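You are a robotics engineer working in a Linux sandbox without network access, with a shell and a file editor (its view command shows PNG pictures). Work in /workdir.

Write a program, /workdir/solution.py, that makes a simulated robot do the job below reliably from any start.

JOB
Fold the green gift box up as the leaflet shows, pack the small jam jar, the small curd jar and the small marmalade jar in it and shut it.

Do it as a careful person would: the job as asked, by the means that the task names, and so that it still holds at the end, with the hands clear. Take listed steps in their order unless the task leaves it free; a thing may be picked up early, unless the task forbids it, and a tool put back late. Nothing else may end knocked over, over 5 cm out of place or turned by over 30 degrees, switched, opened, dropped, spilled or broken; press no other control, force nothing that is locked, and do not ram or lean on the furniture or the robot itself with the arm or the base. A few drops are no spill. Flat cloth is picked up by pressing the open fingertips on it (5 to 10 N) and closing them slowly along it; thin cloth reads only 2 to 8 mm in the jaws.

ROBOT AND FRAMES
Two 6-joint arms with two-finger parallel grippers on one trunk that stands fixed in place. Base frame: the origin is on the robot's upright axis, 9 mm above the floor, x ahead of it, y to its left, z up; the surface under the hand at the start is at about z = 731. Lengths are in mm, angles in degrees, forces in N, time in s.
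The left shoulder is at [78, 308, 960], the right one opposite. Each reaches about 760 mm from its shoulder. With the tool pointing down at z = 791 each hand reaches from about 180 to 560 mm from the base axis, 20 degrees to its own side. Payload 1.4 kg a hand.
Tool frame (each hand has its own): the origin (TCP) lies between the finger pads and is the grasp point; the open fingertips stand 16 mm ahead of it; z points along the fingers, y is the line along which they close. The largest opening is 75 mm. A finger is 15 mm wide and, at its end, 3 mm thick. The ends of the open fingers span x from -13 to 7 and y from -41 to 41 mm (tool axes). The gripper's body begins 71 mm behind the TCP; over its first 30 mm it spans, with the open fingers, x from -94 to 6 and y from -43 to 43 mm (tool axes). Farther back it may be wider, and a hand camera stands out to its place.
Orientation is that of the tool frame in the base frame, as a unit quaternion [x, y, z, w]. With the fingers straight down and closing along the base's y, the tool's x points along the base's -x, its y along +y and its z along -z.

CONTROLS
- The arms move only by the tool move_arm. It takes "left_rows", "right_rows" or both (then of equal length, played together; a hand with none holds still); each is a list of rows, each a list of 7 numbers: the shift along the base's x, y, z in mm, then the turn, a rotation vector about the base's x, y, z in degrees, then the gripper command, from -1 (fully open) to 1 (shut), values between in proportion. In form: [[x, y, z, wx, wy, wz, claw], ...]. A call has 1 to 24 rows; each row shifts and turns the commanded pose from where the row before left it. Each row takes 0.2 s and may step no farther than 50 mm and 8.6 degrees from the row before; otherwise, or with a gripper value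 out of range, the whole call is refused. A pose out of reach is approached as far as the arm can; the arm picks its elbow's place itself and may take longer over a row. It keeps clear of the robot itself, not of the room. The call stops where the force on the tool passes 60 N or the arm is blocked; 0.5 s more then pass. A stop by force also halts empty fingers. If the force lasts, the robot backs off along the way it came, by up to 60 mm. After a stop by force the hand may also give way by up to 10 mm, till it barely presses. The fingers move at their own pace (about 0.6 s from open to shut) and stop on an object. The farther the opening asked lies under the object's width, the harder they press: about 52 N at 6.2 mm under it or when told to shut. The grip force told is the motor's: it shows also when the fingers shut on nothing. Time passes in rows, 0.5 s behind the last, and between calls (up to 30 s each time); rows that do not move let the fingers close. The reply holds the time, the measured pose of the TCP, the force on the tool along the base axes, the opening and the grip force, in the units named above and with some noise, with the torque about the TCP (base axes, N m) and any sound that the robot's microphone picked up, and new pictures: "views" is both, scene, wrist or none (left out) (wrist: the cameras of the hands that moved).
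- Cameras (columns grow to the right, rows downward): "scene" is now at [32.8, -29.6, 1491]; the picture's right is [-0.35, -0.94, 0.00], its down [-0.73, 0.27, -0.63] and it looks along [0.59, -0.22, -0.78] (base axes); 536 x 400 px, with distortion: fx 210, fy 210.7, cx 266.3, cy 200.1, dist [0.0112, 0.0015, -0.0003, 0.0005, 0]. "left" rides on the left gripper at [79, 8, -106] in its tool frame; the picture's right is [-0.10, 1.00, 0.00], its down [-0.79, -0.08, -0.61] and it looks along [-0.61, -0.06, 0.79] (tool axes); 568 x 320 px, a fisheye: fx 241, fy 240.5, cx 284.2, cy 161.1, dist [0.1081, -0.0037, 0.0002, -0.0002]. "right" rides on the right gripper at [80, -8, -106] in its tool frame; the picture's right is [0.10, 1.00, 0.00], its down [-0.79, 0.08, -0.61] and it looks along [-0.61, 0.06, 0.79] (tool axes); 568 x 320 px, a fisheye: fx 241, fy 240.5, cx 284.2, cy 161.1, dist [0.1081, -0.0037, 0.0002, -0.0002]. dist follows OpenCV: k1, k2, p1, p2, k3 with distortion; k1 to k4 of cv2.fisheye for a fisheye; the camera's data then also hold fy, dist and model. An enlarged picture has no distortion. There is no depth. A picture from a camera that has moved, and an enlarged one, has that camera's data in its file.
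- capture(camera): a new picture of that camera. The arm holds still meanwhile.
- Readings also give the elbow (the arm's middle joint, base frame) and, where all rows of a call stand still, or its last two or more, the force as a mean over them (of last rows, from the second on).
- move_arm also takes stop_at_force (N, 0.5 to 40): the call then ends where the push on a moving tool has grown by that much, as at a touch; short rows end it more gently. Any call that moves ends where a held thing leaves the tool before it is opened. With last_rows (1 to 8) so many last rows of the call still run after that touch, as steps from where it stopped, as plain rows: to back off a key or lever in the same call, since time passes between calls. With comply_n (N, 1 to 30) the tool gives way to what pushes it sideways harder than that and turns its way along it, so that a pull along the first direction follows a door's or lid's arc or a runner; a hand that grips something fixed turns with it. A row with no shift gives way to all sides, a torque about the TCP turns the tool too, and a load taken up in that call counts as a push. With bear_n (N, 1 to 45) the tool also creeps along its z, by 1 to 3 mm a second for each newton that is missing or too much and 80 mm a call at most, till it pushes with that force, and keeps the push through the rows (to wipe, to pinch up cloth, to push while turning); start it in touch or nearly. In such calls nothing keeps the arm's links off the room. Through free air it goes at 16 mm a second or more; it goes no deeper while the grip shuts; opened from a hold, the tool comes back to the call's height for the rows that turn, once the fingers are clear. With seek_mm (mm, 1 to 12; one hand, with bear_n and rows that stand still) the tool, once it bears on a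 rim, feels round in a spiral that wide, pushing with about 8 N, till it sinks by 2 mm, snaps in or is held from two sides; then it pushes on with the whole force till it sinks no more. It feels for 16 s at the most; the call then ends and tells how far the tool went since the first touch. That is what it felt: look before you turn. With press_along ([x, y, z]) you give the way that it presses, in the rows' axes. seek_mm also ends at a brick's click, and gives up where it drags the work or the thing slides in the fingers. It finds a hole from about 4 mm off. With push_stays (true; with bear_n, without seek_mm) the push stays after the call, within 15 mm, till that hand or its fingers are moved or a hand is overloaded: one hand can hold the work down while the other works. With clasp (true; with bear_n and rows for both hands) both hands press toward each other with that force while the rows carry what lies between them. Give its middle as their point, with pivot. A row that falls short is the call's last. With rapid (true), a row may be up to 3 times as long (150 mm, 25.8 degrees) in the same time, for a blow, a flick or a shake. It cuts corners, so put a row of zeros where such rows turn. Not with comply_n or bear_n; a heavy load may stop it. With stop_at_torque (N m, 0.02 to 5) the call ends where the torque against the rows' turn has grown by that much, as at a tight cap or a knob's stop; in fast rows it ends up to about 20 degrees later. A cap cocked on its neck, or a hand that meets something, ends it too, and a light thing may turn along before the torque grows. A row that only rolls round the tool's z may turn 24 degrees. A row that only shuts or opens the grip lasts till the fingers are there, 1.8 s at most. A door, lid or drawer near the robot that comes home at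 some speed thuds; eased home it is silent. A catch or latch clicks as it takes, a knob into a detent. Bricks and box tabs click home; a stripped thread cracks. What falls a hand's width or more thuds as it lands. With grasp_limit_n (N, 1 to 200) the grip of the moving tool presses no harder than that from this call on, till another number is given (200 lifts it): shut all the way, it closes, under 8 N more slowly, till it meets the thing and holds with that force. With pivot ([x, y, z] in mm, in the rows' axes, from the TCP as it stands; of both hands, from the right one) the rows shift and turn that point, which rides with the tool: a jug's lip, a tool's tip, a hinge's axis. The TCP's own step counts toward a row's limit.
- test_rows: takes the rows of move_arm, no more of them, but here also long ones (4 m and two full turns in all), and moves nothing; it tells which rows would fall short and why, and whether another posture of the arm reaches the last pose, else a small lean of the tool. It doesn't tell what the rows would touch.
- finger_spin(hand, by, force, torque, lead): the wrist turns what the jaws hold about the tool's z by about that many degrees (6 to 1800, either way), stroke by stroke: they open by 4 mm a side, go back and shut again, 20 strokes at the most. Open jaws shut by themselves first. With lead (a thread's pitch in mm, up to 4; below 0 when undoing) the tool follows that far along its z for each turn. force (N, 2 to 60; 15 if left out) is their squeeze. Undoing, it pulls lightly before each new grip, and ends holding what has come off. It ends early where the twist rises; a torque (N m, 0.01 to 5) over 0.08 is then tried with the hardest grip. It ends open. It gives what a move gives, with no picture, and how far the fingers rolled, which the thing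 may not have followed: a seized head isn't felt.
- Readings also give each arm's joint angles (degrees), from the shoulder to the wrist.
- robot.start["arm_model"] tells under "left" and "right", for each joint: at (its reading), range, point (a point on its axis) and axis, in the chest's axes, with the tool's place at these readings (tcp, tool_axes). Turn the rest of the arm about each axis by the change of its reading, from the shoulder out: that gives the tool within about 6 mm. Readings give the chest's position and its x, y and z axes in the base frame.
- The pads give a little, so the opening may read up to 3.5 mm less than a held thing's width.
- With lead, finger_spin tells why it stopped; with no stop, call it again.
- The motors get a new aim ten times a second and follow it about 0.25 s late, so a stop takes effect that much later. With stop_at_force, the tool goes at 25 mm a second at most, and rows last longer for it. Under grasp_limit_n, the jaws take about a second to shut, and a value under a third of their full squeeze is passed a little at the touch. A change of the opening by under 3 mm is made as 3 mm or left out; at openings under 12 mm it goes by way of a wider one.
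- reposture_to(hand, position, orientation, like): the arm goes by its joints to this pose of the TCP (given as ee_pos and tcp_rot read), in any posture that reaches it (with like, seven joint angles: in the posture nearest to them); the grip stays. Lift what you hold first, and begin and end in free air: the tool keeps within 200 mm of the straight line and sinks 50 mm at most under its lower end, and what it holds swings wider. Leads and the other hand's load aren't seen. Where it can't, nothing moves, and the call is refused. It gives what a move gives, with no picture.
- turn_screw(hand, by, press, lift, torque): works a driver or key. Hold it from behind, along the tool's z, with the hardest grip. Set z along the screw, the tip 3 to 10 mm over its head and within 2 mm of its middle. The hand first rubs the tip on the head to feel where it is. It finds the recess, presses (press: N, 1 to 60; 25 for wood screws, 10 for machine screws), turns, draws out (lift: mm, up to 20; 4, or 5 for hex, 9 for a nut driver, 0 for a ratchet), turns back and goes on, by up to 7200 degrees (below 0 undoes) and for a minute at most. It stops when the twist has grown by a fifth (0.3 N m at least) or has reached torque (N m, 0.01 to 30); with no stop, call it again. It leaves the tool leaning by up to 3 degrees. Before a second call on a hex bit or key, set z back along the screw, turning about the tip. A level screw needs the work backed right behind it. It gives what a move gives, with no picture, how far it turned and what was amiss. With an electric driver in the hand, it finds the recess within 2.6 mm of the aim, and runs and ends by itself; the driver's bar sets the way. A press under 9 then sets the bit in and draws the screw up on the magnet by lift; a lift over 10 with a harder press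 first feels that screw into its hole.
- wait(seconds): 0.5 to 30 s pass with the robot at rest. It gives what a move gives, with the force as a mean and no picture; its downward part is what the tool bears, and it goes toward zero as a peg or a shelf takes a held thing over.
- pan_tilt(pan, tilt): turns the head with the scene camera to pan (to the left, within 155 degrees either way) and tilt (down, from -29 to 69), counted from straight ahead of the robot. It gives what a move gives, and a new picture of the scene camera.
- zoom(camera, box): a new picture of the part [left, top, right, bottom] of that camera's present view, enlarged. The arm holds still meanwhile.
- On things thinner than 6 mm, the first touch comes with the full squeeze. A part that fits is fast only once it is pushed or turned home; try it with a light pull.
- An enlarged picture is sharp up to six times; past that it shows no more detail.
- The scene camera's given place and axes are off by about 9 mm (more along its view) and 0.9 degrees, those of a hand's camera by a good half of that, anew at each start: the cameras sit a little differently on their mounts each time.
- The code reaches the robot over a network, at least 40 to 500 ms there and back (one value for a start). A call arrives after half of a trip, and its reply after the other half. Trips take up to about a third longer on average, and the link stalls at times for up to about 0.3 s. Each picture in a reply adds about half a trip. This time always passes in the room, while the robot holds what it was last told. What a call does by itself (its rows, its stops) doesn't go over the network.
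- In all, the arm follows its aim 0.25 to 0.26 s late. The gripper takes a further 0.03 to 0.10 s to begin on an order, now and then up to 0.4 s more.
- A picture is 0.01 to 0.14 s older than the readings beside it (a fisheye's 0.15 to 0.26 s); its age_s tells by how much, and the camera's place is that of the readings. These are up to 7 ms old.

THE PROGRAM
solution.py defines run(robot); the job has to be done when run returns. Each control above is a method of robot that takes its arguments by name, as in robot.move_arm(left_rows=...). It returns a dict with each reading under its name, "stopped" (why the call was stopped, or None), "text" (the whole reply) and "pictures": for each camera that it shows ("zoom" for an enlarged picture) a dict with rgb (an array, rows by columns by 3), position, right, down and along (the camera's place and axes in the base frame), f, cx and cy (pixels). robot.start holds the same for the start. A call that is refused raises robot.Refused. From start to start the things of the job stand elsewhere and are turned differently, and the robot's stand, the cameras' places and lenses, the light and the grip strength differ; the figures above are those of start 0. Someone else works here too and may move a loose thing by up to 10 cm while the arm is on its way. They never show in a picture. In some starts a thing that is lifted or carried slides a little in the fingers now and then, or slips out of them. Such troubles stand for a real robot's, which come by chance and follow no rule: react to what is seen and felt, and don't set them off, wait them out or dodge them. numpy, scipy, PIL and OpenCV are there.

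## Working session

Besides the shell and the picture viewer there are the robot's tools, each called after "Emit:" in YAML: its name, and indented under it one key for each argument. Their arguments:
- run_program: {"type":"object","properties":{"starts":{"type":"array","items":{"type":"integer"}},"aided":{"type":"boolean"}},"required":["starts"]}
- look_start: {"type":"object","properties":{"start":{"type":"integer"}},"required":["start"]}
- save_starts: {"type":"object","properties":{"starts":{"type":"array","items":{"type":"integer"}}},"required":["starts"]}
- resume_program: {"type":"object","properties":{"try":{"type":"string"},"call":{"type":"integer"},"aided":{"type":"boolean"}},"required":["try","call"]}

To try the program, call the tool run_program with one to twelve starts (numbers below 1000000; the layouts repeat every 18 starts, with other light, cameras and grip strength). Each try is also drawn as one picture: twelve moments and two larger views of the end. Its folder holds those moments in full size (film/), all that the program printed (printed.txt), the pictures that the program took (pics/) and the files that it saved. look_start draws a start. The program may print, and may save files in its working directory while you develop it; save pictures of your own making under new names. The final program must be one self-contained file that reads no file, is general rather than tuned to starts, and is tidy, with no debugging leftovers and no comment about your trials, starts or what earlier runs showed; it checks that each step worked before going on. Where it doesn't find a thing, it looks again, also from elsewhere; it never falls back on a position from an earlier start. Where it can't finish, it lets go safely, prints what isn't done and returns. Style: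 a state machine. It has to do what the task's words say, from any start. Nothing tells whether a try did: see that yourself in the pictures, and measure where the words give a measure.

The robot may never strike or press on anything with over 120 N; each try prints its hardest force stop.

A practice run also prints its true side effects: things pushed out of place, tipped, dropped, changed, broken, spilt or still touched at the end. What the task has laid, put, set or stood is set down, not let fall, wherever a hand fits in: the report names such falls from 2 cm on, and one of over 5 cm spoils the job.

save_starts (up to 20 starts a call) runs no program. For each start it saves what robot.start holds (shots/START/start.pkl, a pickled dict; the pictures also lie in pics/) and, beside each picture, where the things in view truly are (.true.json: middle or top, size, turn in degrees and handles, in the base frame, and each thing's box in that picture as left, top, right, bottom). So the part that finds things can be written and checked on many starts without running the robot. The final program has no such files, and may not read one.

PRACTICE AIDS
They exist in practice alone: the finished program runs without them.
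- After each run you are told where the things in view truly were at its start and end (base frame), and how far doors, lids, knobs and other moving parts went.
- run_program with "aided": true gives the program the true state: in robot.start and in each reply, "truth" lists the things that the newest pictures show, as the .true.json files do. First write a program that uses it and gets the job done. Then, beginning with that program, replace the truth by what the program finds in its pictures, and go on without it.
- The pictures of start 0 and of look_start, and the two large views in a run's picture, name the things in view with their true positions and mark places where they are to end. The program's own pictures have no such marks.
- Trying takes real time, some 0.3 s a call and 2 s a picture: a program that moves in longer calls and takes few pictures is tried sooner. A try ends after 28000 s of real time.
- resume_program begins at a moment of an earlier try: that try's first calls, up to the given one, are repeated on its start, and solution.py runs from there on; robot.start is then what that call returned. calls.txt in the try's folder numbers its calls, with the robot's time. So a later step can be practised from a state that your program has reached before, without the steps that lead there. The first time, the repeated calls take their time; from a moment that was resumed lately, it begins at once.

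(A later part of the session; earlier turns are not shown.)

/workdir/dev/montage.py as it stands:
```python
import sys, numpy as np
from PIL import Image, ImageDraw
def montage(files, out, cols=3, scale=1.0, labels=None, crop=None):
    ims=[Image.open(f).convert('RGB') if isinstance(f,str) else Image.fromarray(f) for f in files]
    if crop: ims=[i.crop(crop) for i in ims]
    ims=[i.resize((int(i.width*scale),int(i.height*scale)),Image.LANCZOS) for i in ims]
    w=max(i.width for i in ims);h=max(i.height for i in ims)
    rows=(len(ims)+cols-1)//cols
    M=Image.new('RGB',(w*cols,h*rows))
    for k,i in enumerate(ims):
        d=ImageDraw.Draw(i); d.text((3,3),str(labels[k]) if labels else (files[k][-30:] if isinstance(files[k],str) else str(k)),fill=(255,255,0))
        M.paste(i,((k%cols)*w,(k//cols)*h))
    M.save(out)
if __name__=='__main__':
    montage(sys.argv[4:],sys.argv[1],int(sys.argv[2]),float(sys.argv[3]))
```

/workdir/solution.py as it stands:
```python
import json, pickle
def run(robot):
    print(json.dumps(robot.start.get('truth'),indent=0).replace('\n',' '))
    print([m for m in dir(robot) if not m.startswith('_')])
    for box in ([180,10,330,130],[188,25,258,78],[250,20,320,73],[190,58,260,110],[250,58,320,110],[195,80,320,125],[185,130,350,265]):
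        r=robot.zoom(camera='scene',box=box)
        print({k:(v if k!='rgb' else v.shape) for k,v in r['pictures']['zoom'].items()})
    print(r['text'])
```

Emit:
run_program:
  starts: [7]
  aided: true

```text
start 7: the program ran to its end; ended at 1 s after 7 calls; force stops 0; side effects: none; picture: runs/002_start7/film.png
truly, at the start (base frame, mm): green gift box middle [508.0, 75.0, 745.0], turned 138.0 degrees; small jam jar middle [387.0, 382.0, 764.0], turned -139.0 degrees; green gift box inside top [505.0, 72.0, 747.0], turned 138.0 degrees; small curd jar middle [610.0, 376.0, 764.0], turned -162.0 degrees; small marmalade jar middle [662.0, -124.0, 764.0], turned -164.0 degrees; green gift box tuck flap middle [347.0, -106.0, 745.0], turned to -0.0 degrees (shut 90.0, open 0.0); green gift box left lid wing middle [477.0, -117.0, 745.0], turned to 0.0 degrees (shut 90.0, open 0.0); green gift box lid middle [398.0, -48.0, 745.0], turned to -0.0 degrees (shut 90.0, open 0.0); green gift box right inner wall middle [363.0, 204.0, 745.0], turned to -0.0 degrees (shut 90.0, open 0.0)
truly, at the end (base frame, mm): green gift box middle [508.0, 75.0, 745.0], turned 138.0 degrees; small jam jar middle [387.0, 382.0, 764.0], turned -139.0 degrees; green gift box inside top [505.0, 72.0, 747.0], turned 138.0 degrees; small curd jar middle [610.0, 376.0, 764.0], turned -162.0 degrees; small marmalade jar middle [662.0, -124.0, 764.0], turned -164.0 degrees; green gift box tuck flap middle [347.0, -106.0, 745.0], turned to -0.0 degrees (shut 90.0, open 0.0); green gift box left lid wing middle [477.0, -117.0, 745.0], turned to 0.0 degrees (shut 90.0, open 0.0); green gift box lid middle [398.0, -48.0, 745.0], turned to -0.0 degrees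 (shut 90.0, open 0.0); green gift box right inner wall middle [363.0, 204.0, 745.0], turned to -0.0 degrees (shut 90.0, open 0.0)
truly, parts that move: green gift box tuck flap turns from 90 (shut) to 0 (open) degrees: -0 at the start, -0 to -0 on the way, -0 at the end; green gift box left lid wing turns from 90 (shut) to 0 (open) degrees: 0 at the start, 0 to 0 on the way, 0 at the end; green gift box lid turns from 90 (shut) to 0 (open) degrees: -0 at the start, -0 to -0 on the way, -0 at the end; green gift box right inner wall turns from 90 (shut) to 0 (open) degrees: -0 at the start, -0 to -0 on the way, -0 at the end
: [ 477.0, -117.0, 745.0 ], "handles": [ [ 487.0, -140.0, 745.0 ] ], "moves": "turns", "axis": [ -0.67, -0.75, 0.0 ], "pivot": [ 461.0, -101.0, 745.0 ], "now": 0.0, "shut_open": [ 90.0, 0.0 ] }, { "name": "green gift box lid", "centre": [ 398.0, -48.0, 745.0 ], "moves": "turns", "axis": [ -0.75, 0.67, 0.0 ], "pivot": [ 431.0, -10.0, 745.0 ], "now": -0.0, "shut_open": [ 90.0, 0.0 ] }, { "name": "green gift box right inner wall", "centre": [ 363.0, 204.0, 745.0 ], "handles": [ [ 346.0, 220.0, 745.0 ] ], "moves": "turns", "axis": [ 0.67, 0.75, 0.0 ], "pivot": [ 386.0, 184.0, 745.0 ], "now": -0.0, "shut_open": [ 90.0, 0.0 ] } ]
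['Refused', 'start']
{'position': array([  27.3,    9.4, 1479.3]), 'right': array([ 0.1282, -0.9917,  0.    ]), 'down': array([-0.8532, -0.1103, -0.5098]), 'along': array([ 0.5056,  0.0654, -0.8603]), 'f': 903.9, 'cx': 305.6, 'cy': 628.2, 'age_s': 0.137, 'rgb': (396, 536, 3)}
{'position': array([  27.3,    9.4, 1479.3]), 'right': array([ 0.1283, -0.9917,  0.    ]), 'down': array([-0.8532, -0.1103, -0.5098]), 'along': array([ 0.5056,  0.0654, -0.8603]), 'f': 2049.2, 'cx': 594.8, 'cy': 1313.1, 'age_s': 0.114, 'rgb': (396, 536, 3)}
{'position': array([  27.3,    9.4, 1479.3]), 'right': array([ 0.1283, -0.9917,  0.    ]), 'down': array([-0.8532, -0.1103, -0.5098]), 'along': array([ 0.5056,  0.0654, -0.8603]), 'f': 2049.2, 'cx': 127.2, 'cy': 1350.3, 'age_s': 0.138, 'rgb': (396, 536, 3)}
{'position': array([  27.3,    9.4, 1479.3]), 'right': array([ 0.1283, -0.9917,  0.    ]), 'down': array([-0.8532, -0.1103, -0.5098]), 'along': array([ 0.5056,  0.0654, -0.8603]), 'f': 2077.4, 'cx': 584.2, 'cy': 1082.5, 'age_s': 0.128, 'rgb': (396, 536, 3)}
{'position': array([  27.3,    9.4, 1479.3]), 'right': array([ 0.1283, -0.9917,  0.    ]), 'down': array([-0.8532, -0.1103, -0.5098]), 'along': array([ 0.5056,  0.0654, -0.8603]), 'f': 2077.4, 'cx': 124.9, 'cy': 1082.5, 'age_s': 0.111, 'rgb': (396, 536, 3)}
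{'position': array([  27.3,    9.4, 1479.3]), 'right': array([ 0.1283, -0.9917,  0.    ]), 'down': array([-0.8532, -0.1103, -0.5098]), 'along': array([ 0.5056,  0.0654, -0.8603]), 'f': 1163.6, 'cx': 305.7, 'cy': 614.8, 'age_s': 0.111, 'rgb': (396, 536, 3)}
{'position': array([  27.3,    9.4, 1479.3]), 'right': array([ 0.1283, -0.9917,  0.    ]), 'down': array([-0.8532, -0.1103, -0.5098]), 'along': array([ 0.5056,  0.0654, -0.8603]), 'f': 797.1, 'cx': 264.5, 'cy': 205.3, 'age_s': 0.112, 'rgb': (396, 536, 3)}
2.94 times; it has an f, cx and cy of its own
```

```bash
cd /workdir; ls -R runs/002_start7 | head -50; python3 dev/montage.py view/a.png 3 1 $(ls runs/002_start7/pics/*zoom*.png | head -6)
```

```text
runs/002_start7:
calls.txt
film
film.png
pics
printed.txt
solution.py

runs/002_start7/film:
00_0s.png
01_0s.png
02_0s.png
03_0s.png
04_0s.png
05_0s.png
06_1s.png
07_1s.png
08_1s.png
09_1s.png
10_1s.png
11_1s.png

runs/002_start7/pics:
000_left.json
000_left.png
000_right.json
000_right.png
000_scene.json
000_scene.png
001_zoom.json
001_zoom.png
002_zoom.json
002_zoom.png
003_zoom.json
003_zoom.png
004_zoom.json
004_zoom.png
005_zoom.json
005_zoom.png
006_zoom.json
006_zoom.png
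007_zoom.json
007_zoom.png
```

View /workdir/view/a.png

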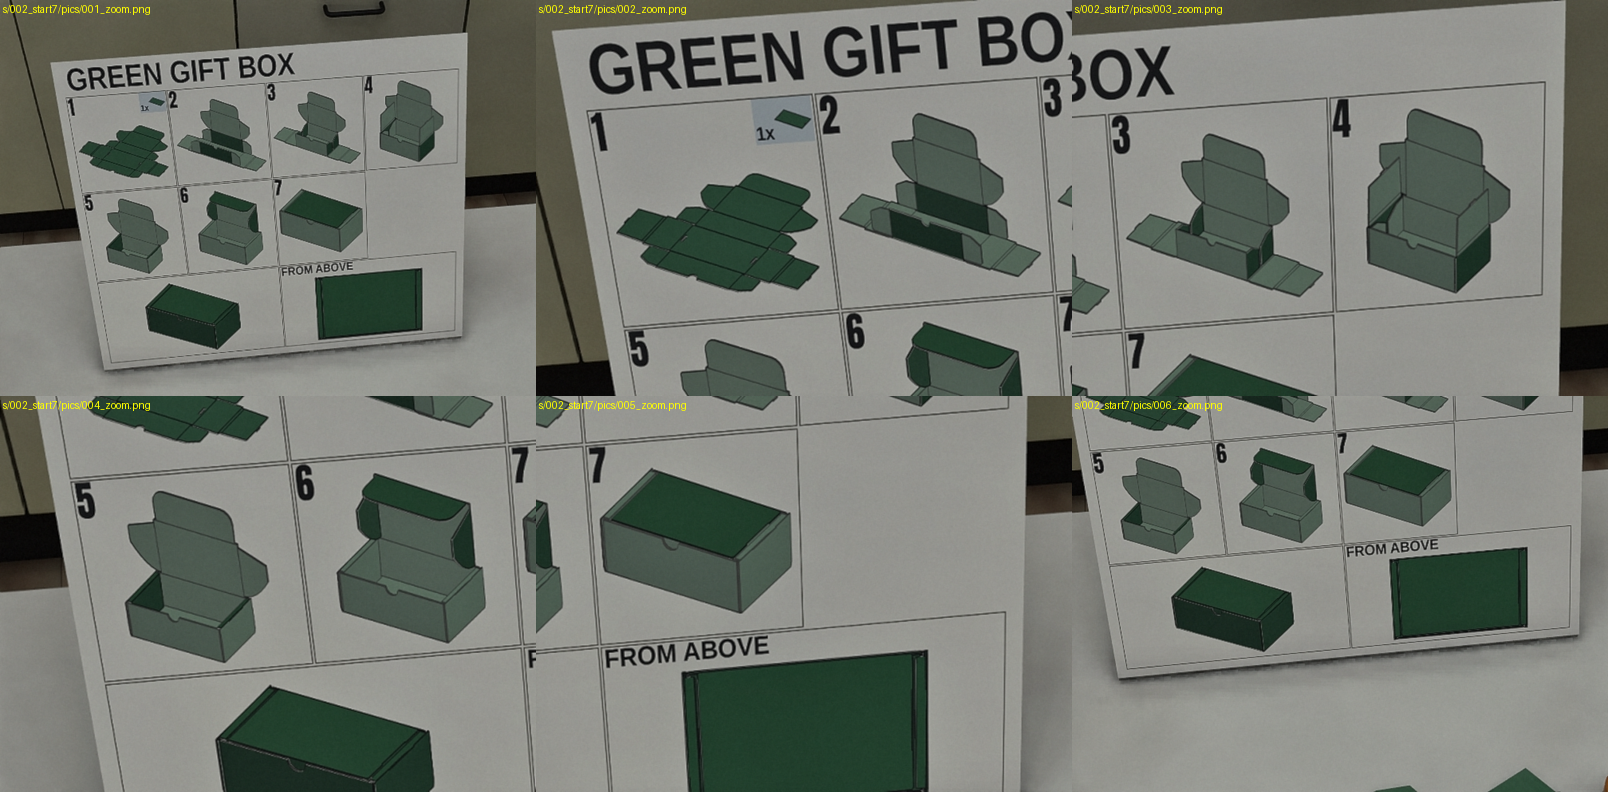

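View /workdir/runs/002_start7/film.png

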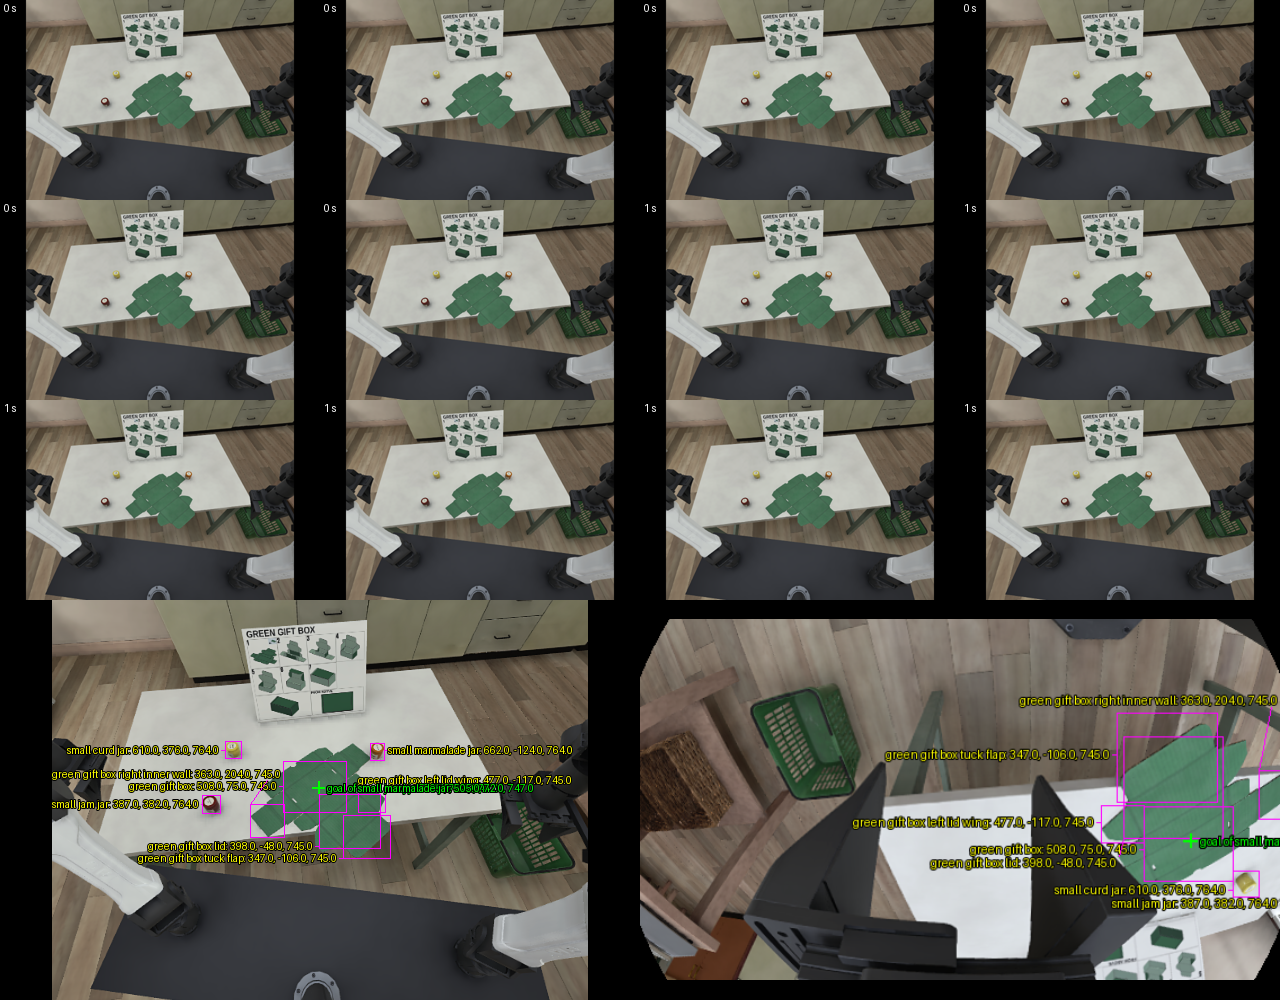

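```bash
cd /workdir; cat > dev/geo0.py <<'EOF'
import json,numpy as np,collections
acc=collections.defaultdict(list)
for s in range(18):
    T={}
    for c in ['scene','right','left']:
        for t in json.load(open(f'shots/{s}/pics/000_{c}.true.json'))['things']: T[t['name']]=t
    b=T['green gift box'];c=np.array(b['centre'])
    # refine yaw from far parts
    l=np.array(T['green gift box left inner wall']['centre']) if 'green gift box left inner wall' in T else c
    r=np.array(T['green gift box right inner wall']['centre']) if 'green gift box right inner wall' in T else c
    y=np.arctan2(*(r-l)[1::-1])
    R=np.array([[np.cos(y),-np.sin(y),0],[np.sin(y),np.cos(y),0],[0,0,1]])
    for n,t in T.items():
        if 'green' not in n: continue
        for k in ('centre','pivot','top'):
            if k in t: acc[n[15:],k].append(R.T@(np.array(t[k])-c))
        if 'handles' in t: acc[n[15:],'handle'].append(R.T@(np.array(t['handles'][0])-c))
        if 'axis' in t: acc[n[15:],'axis'].append(R.T@np.array(t['axis']))
        if 'shut_open' in t: acc[n[15:],'so'].append(t['shut_open'])
for k in sorted(acc):
    a=np.array(acc[k]);print(k,len(a),a.mean(0).round(1),a.std(0).round(1))
EOF
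python3 dev/geo0.py
```

```text
('', 'centre') 18 [0. 0. 0.] [0. 0. 0.]
('back wall', 'axis') 13 [1. 0. 0.] [0. 0. 0.]
('back wall', 'centre') 13 [ 0.1 83.1  0. ] [0.5 0.4 0. ]
('back wall', 'pivot') 13 [ 0.2 51.4  0. ] [0.5 0.4 0. ]
('back wall', 'so') 13 [90.  0.] [0. 0.]
('front wall', 'axis') 14 [-1. -0.  0.] [0. 0. 0.]
('front wall', 'centre') 14 [  0.1 -82.8   0. ] [0.4 0.4 0. ]
('front wall', 'pivot') 14 [  0.2 -51.6   0. ] [0.4 0.3 0. ]
('front wall', 'so') 14 [90.  0.] [0. 0.]
('inside', 'top') 18 [0.2 4.  1.5] [0.3 0.3 0.5]
('left back ear', 'axis') 12 [-0.  1.  0.] [0. 0. 0.]
('left back ear', 'centre') 12 [-112.4   81.4    0. ] [0.5 0.4 0. ]
('left back ear', 'handle') 12 [-129.4   77.5    0. ] [0.4 0.5 0. ]
('left back ear', 'pivot') 12 [-89.8  83.5   0. ] [0.3 0.4 0. ]
('left back ear', 'so') 12 [90.  0.] [0. 0.]
('left front ear', 'axis') 13 [-0.  1.  0.] [0. 0. 0.]
('left front ear', 'centre') 13 [-112.4  -81.5    0. ] [0.3 0.4 0. ]
('left front ear', 'handle') 13 [-129.1  -77.8    0. ] [0.3 0.4 0. ]
('left front ear', 'pivot') 13 [-89.8 -83.9   0. ] [0.3 0.5 0. ]
('left front ear', 'so') 13 [90.  0.] [0. 0.]
('left inner wall', 'axis') 11 [-0.  1.  0.] [0. 0. 0.]
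('left inner wall', 'centre') 11 [-193.6   -0.2    0. ] [0.4 0.3 0. ]
('left inner wall', 'handle') 11 [-217.    -0.3    0. ] [0.4 0.6 0. ]
('left inner wall', 'pivot') 11 [-1.629e+02 -1.000e-01  0.000e+00] [0.4 0.5 0. ]
('left inner wall', 'so') 11 [90.  0.] [0. 0.]
('left lid wing', 'axis') 6 [-0.  1.  0.] [0. 0. 0.]
('left lid wing', 'centre') 6 [-105.   164.1    0. ] [0.5 0.1 0. ]
('left lid wing', 'handle') 6 [-127.7  174.     0. ] [0.5 0.3 0. ]
('left lid wing', 'pivot') 6 [-82.1 162.6   0. ] [0.5 0.3 0. ]
('left lid wing', 'so') 6 [90.  0.] [0. 0.]
('left outer wall', 'axis') 14 [-0.  1.  0.] [0. 0. 0.]
('left outer wall', 'centre') 14 [-1.248e+02 -1.000e-01  0.000e+00] [0.3 0.4 0. ]
('left outer wall', 'pivot') 14 [-93.2   0.    0. ] [0.3 0.5 0. ]
('left outer wall', 'so') 14 [90.  0.] [0. 0.]
('left wall top', 'axis') 12 [-0.  1.  0.] [0. 0. 0.]
('left wall top', 'centre') 12 [-159.8   -0.2    0. ] [0.4 0.4 0. ]
('left wall top', 'pivot') 12 [-156.1   -0.2    0. ] [0.3 0.5 0. ]
('left wall top', 'so') 12 [90.  0.] [0. 0.]
('lid', 'axis') 9 [1. 0. 0.] [0. 0. 0.]
('lid', 'centre') 9 [-1.000e-01  1.645e+02  0.000e+00] [0.5 0.5 0. ]
('lid', 'pivot') 9 [  0.2 114.3   0. ] [0.5 0.3 0. ]
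('lid', 'so') 9 [90.  0.] [0. 0.]
('right back ear', 'axis') 14 [ 0. -1.  0.] [0. 0. 0.]
('right back ear', 'centre') 14 [112.8  81.3   0. ] [0.5 0.5 0. ]
('right back ear', 'handle') 14 [129.6  77.6   0. ] [0.4 0.5 0. ]
('right back ear', 'pivot') 14 [90.1 83.6  0. ] [0.4 0.5 0. ]
('right back ear', 'so') 14 [90.  0.] [0. 0.]
('right front ear', 'axis') 14 [ 0. -1.  0.] [0. 0. 0.]
('right front ear', 'centre') 14 [112.6 -81.8   0. ] [0.3 0.4 0. ]
('right front ear', 'handle') 14 [129.5 -78.    0. ] [0.4 0.4 0. ]
('right front ear', 'pivot') 14 [ 90.2 -84.    0. ] [0.5 0.3 0. ]
('right front ear', 'so') 14 [90.  0.] [0. 0.]
('right inner wall', 'axis') 15 [ 0. -1.  0.] [0. 0. 0.]
('right inner wall', 'centre') 15 [194.   -0.2   0. ] [0.4 0.3 0. ]
('right inner wall', 'handle') 15 [217.3  -0.3   0. ] [0.4 0.2 0. ]
('right inner wall', 'pivot') 15 [ 1.632e+02 -1.000e-01  0.000e+00] [0.4 0.4 0. ]
('right inner wall', 'so') 15 [90.  0.] [0. 0.]
('right lid wing', 'axis') 8 [ 0. -1.  0.] [0. 0. 0.]
('right lid wing', 'centre') 8 [104.8 164.4   0. ] [0.4 0.4 0. ]
('right lid wing', 'handle') 8 [128. 174.   0.] [0.4 0.5 0. ]
('right lid wing', 'pivot') 8 [ 81.7 162.7   0. ] [0.5 0.4 0. ]
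('right lid wing', 'so') 8 [90.  0.] [0. 0.]
('right outer wall', 'axis') 15 [ 0. -1.  0.] [0. 0. 0.]
('right outer wall', 'centre') 15 [125.1  -0.2   0. ] [0.4 0.5 0. ]
('right outer wall', 'pivot') 15 [93.4 -0.1  0. ] [0.5 0.4 0. ]
('right outer wall', 'so') 15 [90.  0.] [0. 0.]
('right wall top', 'axis') 14 [ 0. -1.  0.] [0. 0. 0.]
('right wall top', 'centre') 14 [160.1  -0.2   0. ] [0.5 0.4 0. ]
('right wall top', 'pivot') 14 [ 1.564e+02 -1.000e-01  0.000e+00] [0.5 0.5 0. ]
('right wall top', 'so') 14 [90.  0.] [0. 0.]
('tuck flap', 'axis') 7 [1. 0. 0.] [0. 0. 0.]
('tuck flap', 'centre') 7 [1.000e-01 2.422e+02 0.000e+00] [0.3 0.3 0. ]
('tuck flap', 'handle') 7 [-2.000e-01  2.622e+02  0.000e+00] [0.6 0.3 0. ]
('tuck flap', 'pivot') 7 [1.000e-01 2.143e+02 0.000e+00] [0.5 0.3 0. ]
('tuck flap', 'so') 7 [90.  0.] [0. 0.]
```

View /workdir/runs/002_start7/pics/007_zoom.png

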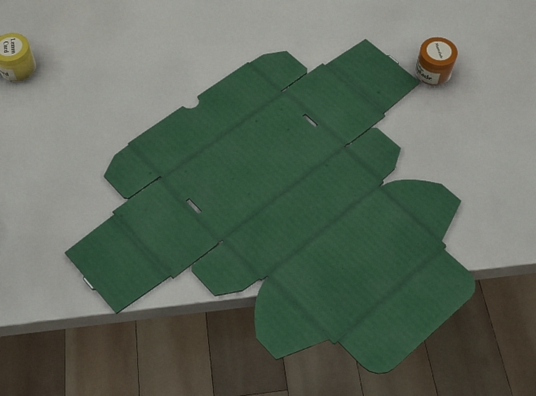

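```bash
cd /workdir; pip list 2>/dev/null | head -30; cat runs/002_start7/calls.txt | head -3; cat > dev/base.py <<'EOF'
import math, pickle, json
import numpy as np
import cv2
from scipy.spatial.transform import Rotation as Rot

def unit(v):
    v=np.asarray(v,float); return v/np.linalg.norm(v)
def rot(axis,deg): return Rot.from_rotvec(unit(axis)*math.radians(deg)).as_matrix()
def rotvec(R): return np.degrees(Rot.from_matrix(R).as_rotvec())
DOWN=np.array([[-1.,0,0],[0,1,0],[0,0,-1]])
def down(yaw): return rot([0,0,1],yaw)@DOWN

class Bot:
    def __init__(s,robot):
        s.r=robot; s.last=robot.start; s.log=[]
        s.grip={h:1-2*robot.start[h+'_grip_width']/75 for h in ('left','right')}
        s.grip={h:float(np.clip(g,-1,1)) for h,g in s.grip.items()}
    def pos(s,h): return np.array(s.last[h+'_ee_pos'],float)
    def R(s,h): return Rot.from_quat(s.last[h+'_tcp_rot']).as_matrix()
    def call(s,name,**k):
        r=getattr(s.r,name)(**k)
        if 'left_ee_pos' in r: s.last=r
        s.log.append((name,k,r))
        return r
    def rows(s,h,dp,dR,g,n):
        w=rotvec(dR)
        return [[*map(float,dp/n),*map(float,w/n),float(g)] for _ in range(n)]
    def go(s,step=30,turn=8,views=None,n=None,kw={},**T):
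        # T: hand=(pos,R,grip)
        d={}
        N=1
        for h,(p,R,g) in T.items():
            dp=np.zeros(3) if p is None else np.asarray(p,float)-s.pos(h)
            dR=np.eye(3) if R is None else R@s.R(h).T
            if g is not None: s.grip[h]=g
            d[h]=(dp,dR)
            N=max(N,math.ceil(np.linalg.norm(dp)/step),math.ceil(np.linalg.norm(rotvec(dR))/turn))
        if n: N=max(N,n)
        rows={h+'_rows':s.rows(h,*d[h],s.grip[h],N) for h in T}
        for i in range(0,N,24):
            k={a:b[i:i+24] for a,b in rows.items()}
            if views and i+24>=N: k['views']=views
            r=s.call('move_arm',**k,**kw)
            if r['stopped']: print('stopped',r['stopped']); break
        return r
    def show(s,h,p=None,R=None,tag=''):
        e='' if p is None else f' err {(s.pos(h)-p).round(1)}'
        e+='' if R is None else f' rerr {rotvec(s.R(h)@R.T).round(1)}'
        print(f"{tag} t={s.last['time_s']} {h} {s.pos(h)}{e} F {s.last[h+'_force']} w {s.last[h+'_grip_width']} q {s.last[h+'_joint angles']}")
    def zoom_at(s,cam,P,half,camera='scene'):
        P=np.asarray(P,float)-cam['position']; x=np.array([cam['right']@P,cam['down']@P,cam['along']@P])
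        u=cam['f']*x[0]/x[2]+cam['cx']; v=cam['f']*x[1]/x[2]+cam['cy']; a=half*cam['f']/x[2]
        return s.call('zoom',camera=camera,box=[int(u-a),int(v-.75*a),int(u+a),int(v+.75*a)])
    def save(s):
        pickle.dump((s.r.start,s.log),open('log.pkl','wb'))
EOF
cat > dev/e1.py <<'EOF'
def run(robot):
    b=Bot(robot)
    cam=robot.start['pictures']['scene']
    c=np.array([438,-99,743.])
    p=np.array([300,-450,950.])
    b.go(right=(p,None,None)); b.show('right',p,DOWN)
    print(b.last['text'])
    for d in [(0,0),]:
        b.zoom_at(cam,c+[80,0,0],290)
    for dx in (-60,60,190):
        for dy in (-140,0,140):
            b.zoom_at(cam,c+[dx,dy,0],110)
    b.go(left=([300,400,950],None,None))
    # look at the gripper
    p=np.array([330,-60,1020.])
    for R,g in [(DOWN,-1),(down(90),-1),(down(90),1),(rot([0,1,0],-45)@down(0),1),(rot([0,1,0],-45)@down(0),-1),(rot([0,1,0],-45)@down(90),-1),(rot([0,1,0],-45)@down(90),1)]:
        r=b.go(right=(p,R,g),n=4); b.show('right',p,R)
        r=b.go(right=(p,R,g),n=2); b.show('right',p,R)
        b.zoom_at(cam,b.pos('right')-b.R('right')[:,2]*50,150)
    b.save()
EOF
cat dev/base.py dev/e1.py > solution.py
```

```text
1 0.1 s zoom
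2 0.3 s zoom
3 0.3 s zoom
```

Emit:
run_program:
  starts: [1]

```text
start 1: the program ran to its end; ended at 33 s after 33 calls; force stops 0; side effects: none; picture: runs/003_start1/film.png
truly, at the start (base frame, mm): green gift box middle [438.0, -99.0, 743.0], turned -97.0 degrees; small jam jar middle [556.0, 197.0, 762.0], turned -104.0 degrees; green gift box inside top [442.0, -100.0, 745.0], turned -97.0 degrees; small curd jar middle [630.0, 51.0, 762.0], turned 174.0 degrees; small marmalade jar middle [368.0, -463.0, 762.0], turned -37.0 degrees; green gift box right front ear middle [344.0, -201.0, 743.0], turned to -0.0 degrees (shut 90.0, open 0.0); green gift box right wall top middle [419.0, -258.0, 743.0], turned to -0.0 degrees (shut 90.0, open 0.0); green gift box right inner wall middle [415.0, -292.0, 743.0], turned to -0.0 degrees (shut 90.0, open 0.0); green gift box right outer wall middle [423.0, -223.0, 743.0], turned to -0.0 degrees (shut 90.0, open 0.0); green gift box right back ear middle [506.0, -221.0, 743.0], turned to 0.0 degrees (shut 90.0, open 0.0); green gift box front wall middle [356.0, -89.0, 743.0], turned to 0.0 degrees (shut 90.0, open 0.0); green gift box back wall middle [521.0, -109.0, 743.0], turned to -0.0 degrees (shut 90.0, open 0.0); green gift box right lid wing middle [589.0, -223.0, 743.0], turned to 0.0 degrees (shut 90.0, open 0.0); green gift box lid middle [602.0, -119.0, 743.0], turned to -0.0 degrees (shut 90.0, open 0.0); green gift box left front ear middle [371.0, 22.0, 743.0], turned to -0.0 degrees (shut 90.0, open 0.0); green gift box left outer wall middle [453.0, 25.0, 743.0], turned to -0.0 degrees (shut 90.0, open 0.0)
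truly, at the end (base frame, mm): green gift box middle [438.0, -99.0, 743.0], turned -97.0 degrees; small jam jar middle [556.0, 197.0, 762.0], turned -104.0 degrees; green gift box inside top [442.0, -100.0, 745.0], turned -97.0 degrees; small curd jar middle [630.0, 51.0, 762.0], turned 174.0 degrees; green gift box front wall middle [356.0, -89.0, 743.0], turned to 0.0 degrees (shut 90.0, open 0.0); green gift box left front ear middle [371.0, 22.0, 743.0], turned to -0.0 degrees (shut 90.0, open 0.0); green gift box right front ear middle [344.0, -201.0, 743.0], turned to -0.0 degrees (shut 90.0, open 0.0); green gift box left outer wall middle [453.0, 25.0, 743.0], turned to -0.0 degrees (shut 90.0, open 0.0); green gift box left wall top middle [458.0, 59.0, 743.0], turned to -0.0 degrees (shut 90.0, open 0.0); green gift box right outer wall middle [423.0, -223.0, 743.0], turned to -0.0 degrees (shut 90.0, open 0.0); green gift box left inner wall middle [462.0, 93.0, 743.0], turned to -0.0 degrees (shut 90.0, open 0.0); green gift box back wall middle [521.0, -109.0, 743.0], turned to -0.0 degrees (shut 90.0, open 0.0); green gift box left back ear middle [533.0, 3.0, 743.0], turned to 0.0 degrees (shut 90.0, open 0.0); green gift box right wall top middle [419.0, -258.0, 743.0], turned to -0.0 degrees (shut 90.0, open 0.0); green gift box right back ear middle [506.0, -221.0, 743.0], turned to 0.0 degrees (shut 90.0, open 0.0); green gift box right inner wall middle [415.0, -292.0, 743.0], turned to -0.0 degrees (shut 90.0, open 0.0)
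truly, parts that move: green gift box right front ear turns from 90 (shut) to 0 (open) degrees: -0 at the start, -0 to -0 on the way, -0 at the end; green gift box right wall top turns from 90 (shut) to 0 (open) degrees: -0 at the start, -0 to -0 on the way, -0 at the end; green gift box right inner wall turns from 90 (shut) to 0 (open) degrees: -0 at the start, -0 to -0 on the way, -0 at the end; green gift box right outer wall turns from 90 (shut) to 0 (open) degrees: -0 at the start, -0 to -0 on the way, -0 at the end; green gift box right back ear turns from 90 (shut) to 0 (open) degrees: 0 at the start, 0 to 0 on the way, 0 at the end; green gift box front wall turns from 90 (shut) to 0 (open) degrees: 0 at the start, 0 to 0 on the way, 0 at the end; green gift box back wall turns from 90 (shut) to 0 (open) degrees: -0 at the start, -0 to -0 on the way, -0 at the end; green gift box right lid wing turns from 90 (shut) to 0 (open) degrees: 0 at the start, 0 to 0 on the way, 0 at the end
4, 0.02, -0.08]
right_grip_width: 74.9
right_gripper_force: 0.0
right_joint angles: [-27.8, 11.0, 0.0, 99.0, 70.3, 90.4, -27.7]
right_elbow: [122.2, -333.2, 1219.0]
right joints allow a turn about the tool's z of: [150.0, -90.0]
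chest position: [0.1, -0.0, 959.9]
chest axes: [[1.0, 0.0, 0.0], [0.0, 1.0, 0.0], [0.0, 0.0, 1.0]]
head pan, tilt: [-12.5, 49.4]
 t=10.7 right [ 327.9  -86.  1014. ] err [ -2.1 -26.   -6. ] rerr [ 1.1 -0.6  0.2] F [-0.9, -0.9, 1.9] w 74.9 q [34.2, 23.8, 0.0, 67.7, 87.2, 89.3, 33.9]
 t=11.7 right [ 327.1  -80.6 1012.7] err [ -2.9 -20.6  -7.3] rerr [ 1.1 -0.3  0.2] F [-1.8, -1.5, -1.6] w 74.9 q [34.9, 24.7, 0.0, 66.9, 87.5, 89.3, 34.7]
 t=13.2 right [ 327.6  -80.2 1012.2] err [ -2.4 -20.2  -7.8] rerr [  1.3  -0.1 -79.3] F [-5.4, -2.5, -2.9] w 74.9 q [36.2, 25.6, 0.0, 65.5, 87.7, 89.9, 25.4]
 t=14.4 right [ 327.3  -77.2 1011.5] err [ -2.7 -17.2  -8.5] rerr [  1.6  -0.3 -67.2] F [-1.5, -0.7, -0.8] w 74.9 q [37.8, 26.7, 0.0, 64.1, 87.8, 89.8, 14.9]
 t=16.4 right [ 326.4  -75.9 1010. ] err [ -3.6 -15.9 -10. ] rerr [  1.4  -0.4 -56. ] F [-1.9, -1.8, -1.2] w 0.0 q [39.3, 27.1, 0.0, 63.8, 87.8, 89.8, 5.3]
 t=17.5 right [ 327.3  -73.5 1010.7] err [ -2.7 -13.5  -9.3] rerr [  1.6  -0.6 -45.4] F [0.0, 0.7, 0.6] w 0.0 q [40.6, 27.4, 0.0, 63.0, 87.9, 89.8, -3.8]
 t=20.2 right [ 330.   -58.5 1018.9] err [ 0.   1.5 -1.1] rerr [-0.2  0.3  0.5] F [4.1, 4.4, 3.2] w 0.0 q [52.6, -1.5, 0.0, 103.5, 46.8, 123.8, 42.3]
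 t=21.4 right [ 329.3  -59.6 1019.5] err [-0.7  0.4 -0.5] rerr [-0.2 -0.   0.4] F [0.8, 1.8, 0.2] w 0.0 q [52.8, -1.9, 0.0, 103.9, 46.6, 124.2, 42.5]
 t=23.3 right [ 329.2  -60.7 1020. ] err [-0.8 -0.7  0. ] rerr [-0.1  0.1 -0.3] F [0.6, -0.9, -0.9] w 74.9 q [52.7, -1.8, 0.0, 103.6, 47.2, 124.3, 43.2]
 t=24.4 right [ 330.8  -59.6 1020.7] err [0.8 0.4 0.7] rerr [ 0.4 -0.3 -0.3] F [-2.8, -1.7, -0.6] w 74.9 q [52.5, -1.9, 0.0, 103.8, 46.6, 124.3, 43.1]
 t=28.0 right [ 330.9  -60.1 1019.8] err [ 0.9 -0.1 -0.2] rerr [ 0.2  0.1 -0.4] F [-1.6, -3.3, -2.5] w 74.9 q [61.6, 4.3, 0.0, 103.7, 46.7, 128.5, -36.9]
 t=29.2 right [ 329.7  -59.4 1020.2] err [-0.3  0.6  0.2] rerr [0.3 0.  0. ] F [0.8, 2.0, 0.6] w 74.9 q [61.8, 4.2, 0.0, 103.7, 46.7, 128.5, -37.1]
 t=31.1 right [ 329.5  -60.3 1019.8] err [-0.5 -0.3 -0.2] rerr [-0.1  0.1  0.2] F [0.1, -0.5, 0.4] w 0.0 q [61.8, 4.1, 0.0, 104.0, 46.7, 128.5, -37.3]
 t=32.3 right [ 329.8  -60.  1020.2] err [-0.2  0.   0.2] rerr [-0.2 -0.3  0.2] F [1.1, 1.5, 1.3] w 0.0 q [61.9, 4.1, 0.0, 104.0, 46.6, 128.8, -37.3]
```

```bash
cd /workdir; ls runs/003_start1; head -30 runs/003_start1/printed.txt | cut -c1-200; cat > dev/ll.py <<'EOF'
import pickle,sys
st,log=pickle.load(open(sys.argv[1],'rb'))
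for n,k,r in log[12:20]:
    if n=='move_arm': print([l for l in r['text'].split('\n') if not any(l.startswith(x) for x in ('left_','right_','chest','head'))])
EOF
python3 dev/ll.py runs/003_start1/log.pkl;  python3 dev/montage.py view/a.png 3 1 $(ls runs/003_start1/pics/*zoom*.png | tail -7)
```

```text
calls.txt
film
film.png
log.pkl
pics
printed.txt
solution.py
 t=2.0 right [ 298.6 -450.3  951.9] err [-1.4 -0.3  1.9] rerr [-0.2  0.5 -0.2] F [-2.7, 2.9, -1.0] w 74.9 q [-27.8, 11.0, 0.0, 99.0, 70.3, 90.4, -27.7]
time_s: 2.0
left_ee_pos: [361.9, 472.7, 952.1]
left_tcp_rot: [-0.001, 1.0, 0.007, 0.003]
left_force: [-0.2, -0.4, -0.2]
left_moment: [-0.02, -0.03, 0.01]
left_grip_width: 74.9
left_gripper_force: 0.0
left_joint angles: [-26.3, 25.0, 0.0, 80.2, 74.1, 90.6, -26.2]
left_elbow: [177.9, 358.0, 1199.1]
right_ee_pos: [298.6, -450.3, 951.9]
right_tcp_rot: [0.002, 1.0, -0.002, -0.004]
right_force: [-2.7, 2.9, -1.0]
right_moment: [-0.04, 0.02, -0.08]
right_grip_width: 74.9
right_gripper_force: 0.0
right_joint angles: [-27.8, 11.0, 0.0, 99.0, 70.3, 90.4, -27.7]
right_elbow: [122.2, -333.2, 1219.0]
right joints allow a turn about the tool's z of: [150.0, -90.0]
chest position: [0.1, -0.0, 959.9]
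chest axes: [[1.0, 0.0, 0.0], [0.0, 1.0, 0.0], [0.0, 0.0, 1.0]]
head pan, tilt: [-12.5, 49.4]
 t=10.7 right [ 327.9  -86.  1014. ] err [ -2.1 -26.   -6. ] rerr [ 1.1 -0.6  0.2] F [-0.9, -0.9, 1.9] w 74.9 q [34.2, 23.8, 0.0, 67.7, 87.2, 89.3, 33.9]
 t=11.7 right [ 327.1  -80.6 1012.7] err [ -2.9 -20.6  -7.3] rerr [ 1.1 -0.3  0.2] F [-1.8, -1.5, -1.6] w 74.9 q [34.9, 24.7, 0.0, 66.9, 87.5, 89.3, 34.7]
 t=13.2 right [ 327.6  -80.2 1012.2] err [ -2.4 -20.2  -7.8] rerr [  1.3  -0.1 -79.3] F [-5.4, -2.5, -2.9] w 74.9 q [36.2, 25.6, 0.0, 65.5, 87.7, 89.9, 25.4]
 t=14.4 right [ 327.3  -77.2 1011.5] err [ -2.7 -17.2  -8.5] rerr [  1.6  -0.3 -67.2] F [-1.5, -0.7, -0.8] w 74.9 q [37.8, 26.7, 0.0, 64.1, 87.8, 89.8, 14.9]
 t=16.4 right [ 326.4  -75.9 1010. ] err [ -3.6 -15.9 -10. ] rerr [  1.4  -0.4 -56. ] F [-1.9, -1.8, -1.2] w 0.0 q [39.3, 27.1, 0.0, 63.8, 87.8, 89.8, 5.3]
 t=17.5 right [ 327.3  -73.5 1010.7] err [ -2.7 -13.5  -9.3] rerr [  1.6  -0.6 -45.4] F [0.0, 0.7, 0.6] w 0.0 q [40.6, 27.4, 0.0, 63.0, 87.9, 89.8, -3.8]
 t=20.2 right [ 330.   -58.5 1018.9] err [ 0.   1.5 -1.1] rerr [-0.2  0.3  0.5] F [4.1, 4.4, 3.2] w 0.0 q [52.6, -1.5, 0.0, 103.5, 46.8, 123.8, 42.3]
 t=21.4 right [ 329.3  -59.6 1019.5] err [-0.7  0.4 -0.5] rerr [-0.2 -0.   0.4] F [0.8, 1.8, 0.2] w 0.0 q [52.8, -1.9, 0.0, 103.9, 46.6, 124.2, 42.5]
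['time_s: 10.7', 'right hand out of reach, approached as far as the arm can: row 14 (row 14: joint 4 at its end (1 is at the shoulder); short by 29.0 mm and 0.0 degrees)', "right joints allow a turn about the tool's z of: [80.0, -10.0]"]
['time_s: 11.7', 'right hand out of reach, approached as far as the arm can: row 1 (row 1: joint 4 at its end (1 is at the shoulder); short by 8.0 mm and 1.0 degrees)', "right joints allow a turn about the tool's z of: [80.0, -10.0]"]
['time_s: 13.2', 'right hand out of reach, approached as far as the arm can: row 2 (row 2: joint 4 at its end (1 is at the shoulder); short by 3.0 mm and 4.0 degrees)', "right joints allow a turn about the tool's z of: [90.0, -150.0]"]
['time_s: 14.4', 'right hand out of reach, approached as far as the arm can: row 2 (row 2: joint 4 at its end (1 is at the shoulder); short by 3.0 mm and 4.0 degrees)', "right joints allow a turn about the tool's z of: [100.0, -140.0]"]
['time_s: 16.4', 'right hand out of reach, approached as far as the arm can: row 2 (row 2: joint 4 at its end (1 is at the shoulder); short by 3.0 mm and 4.0 degrees)', "right joints allow a turn about the tool's z of: [110.0, -130.0]"]
['time_s: 17.5', 'right hand out of reach, approached as far as the arm can: row 2 (row 2: joint 4 at its end (1 is at the shoulder); short by 3.0 mm and 4.0 degrees)', "right joints allow a turn about the tool's z of: [120.0, -120.0]"]
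```

View /workdir/view/a.png

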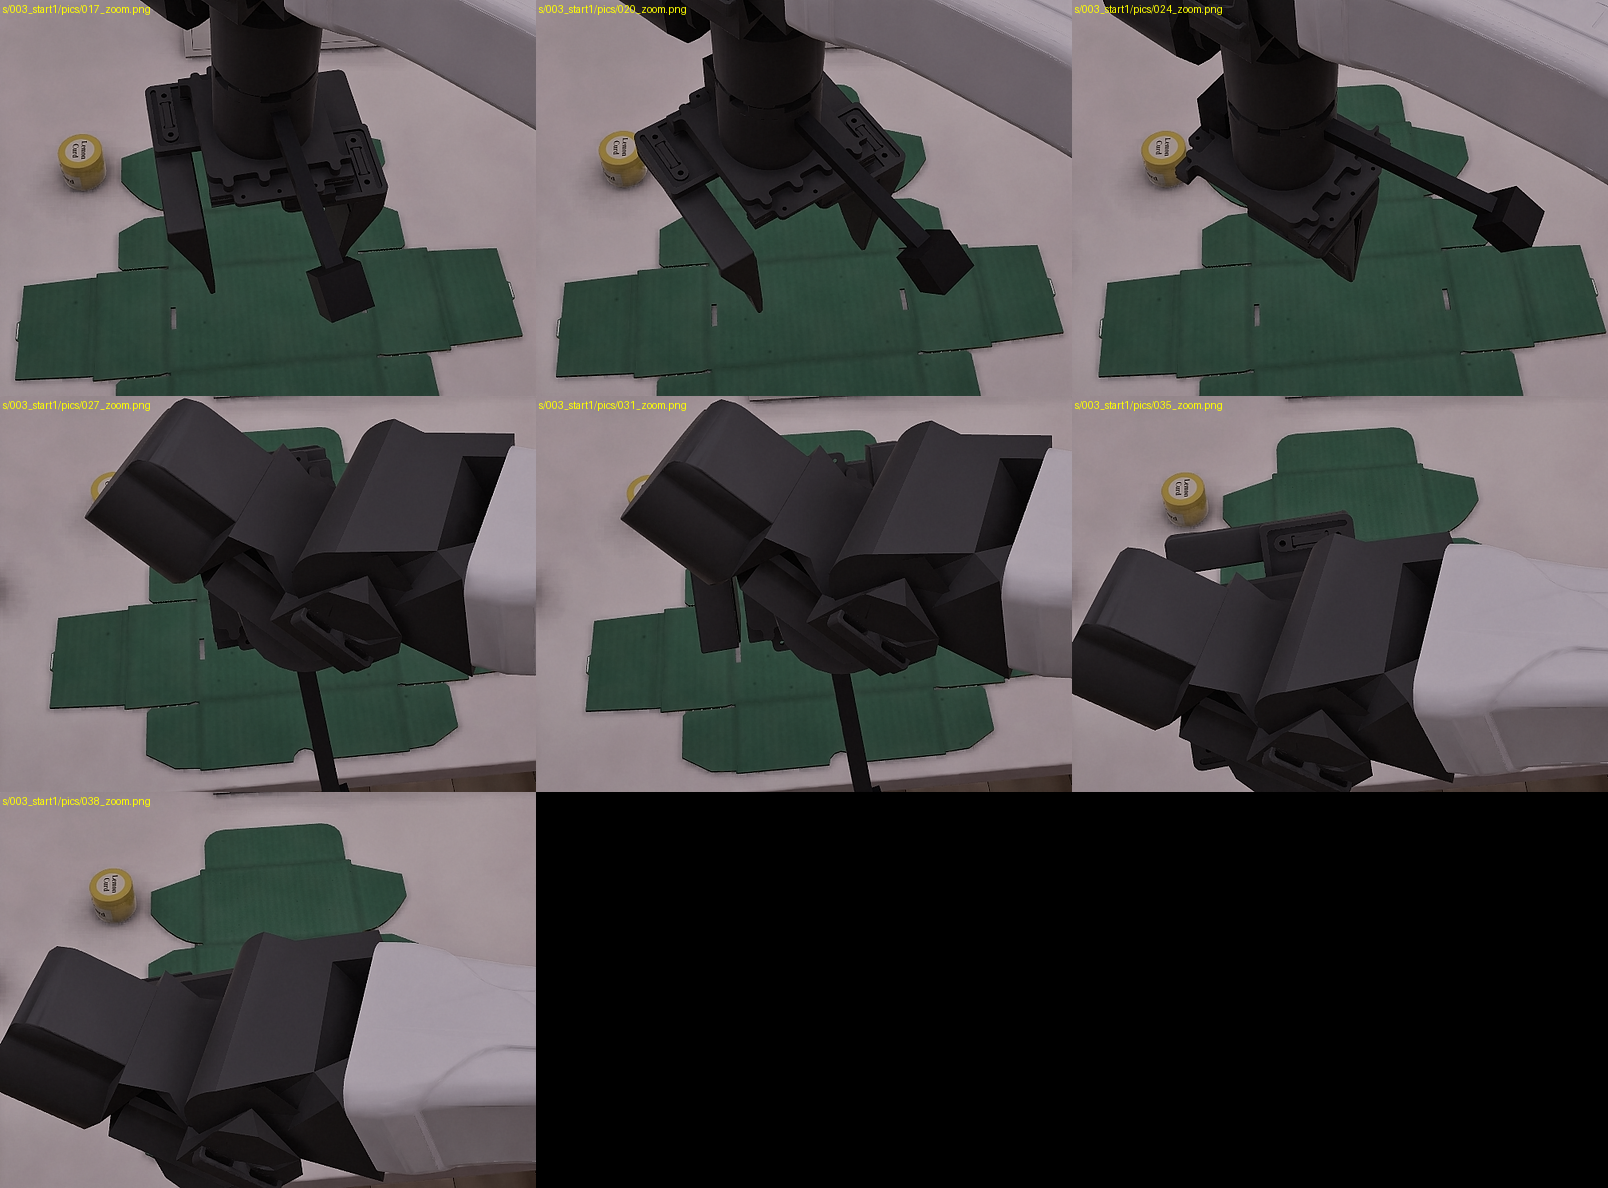

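```bash
cd /workdir; cat > dev/e2.py <<'EOF'
def run(robot):
    b=Bot(robot)
    cam=robot.start['pictures']['scene']
    b.go(left=([300,450,950],None,None))
    p=np.array([330,-60,950.])
    b.go(right=(p,None,None))
    d=unit(p-cam['position'])
    z=np.array([0,1,0.]); z=unit(z-d*(d@z))
    # side view: y along view
    for name,y in (('side',d),('front',np.cross(z,d)),):
        x=np.cross(y,z); R=np.column_stack([x,y,z])
        if name=='side' and x[0]>0: R=np.column_stack([-x,-y,z])
        if name=='front' and x[2]<0: R=np.column_stack([-x,-y,z])
        for g in (-1,1):
            r=b.go(right=(p,R,g),n=4)
            r=b.go(right=(p,R,g),n=2); b.show('right',p,R)
            b.zoom_at(cam,b.pos('right')-b.R('right')[:,2]*90,170)
            b.zoom_at(cam,b.pos('right')-b.R('right')[:,2]*35,80)
    b.call('capture',camera='right')
    b.save()
EOF
cat dev/base.py dev/e2.py > solution.py
cat > dev/ortho.py <<'EOF'
import pickle,numpy as np,cv2
st,log=pickle.load(open('runs/003_start1/log.pkl','rb'))
Z=[r['pictures']['zoom'] for n,k,r in log if n=='zoom'][:10]
S=2.5
us=np.arange(-250,250,1/S);vs=np.arange(290,-130,-1/S)
U,V=np.meshgrid(us,vs);y=np.radians(-97)
P=np.stack([438+U*np.cos(y)-V*np.sin(y),-99+U*np.sin(y)+V*np.cos(y),0*U+745],-1)
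out=np.zeros(U.shape+(3,),np.uint8)
for c in Z:
    d=P-c['position'];z=d@c['along'];mx=(c['f']*(d@c['right'])/z+c['cx']).astype('f4');my=(c['f']*(d@c['down'])/z+c['cy']).astype('f4')
    im=cv2.remap(c['rgb'],mx,my,cv2.INTER_CUBIC);m=(mx>2)&(mx<533)&(my>2)&(my<393)
    out[m]=im[m]
np.save('dev/ortho.npy',out)
o=np.clip(out.astype(float)*1.9,0,255).astype(np.uint8)
cv2.imwrite('view/a.png',o[...,::-1])
EOF
python3 dev/ortho.py
```

```text
(no output)
```

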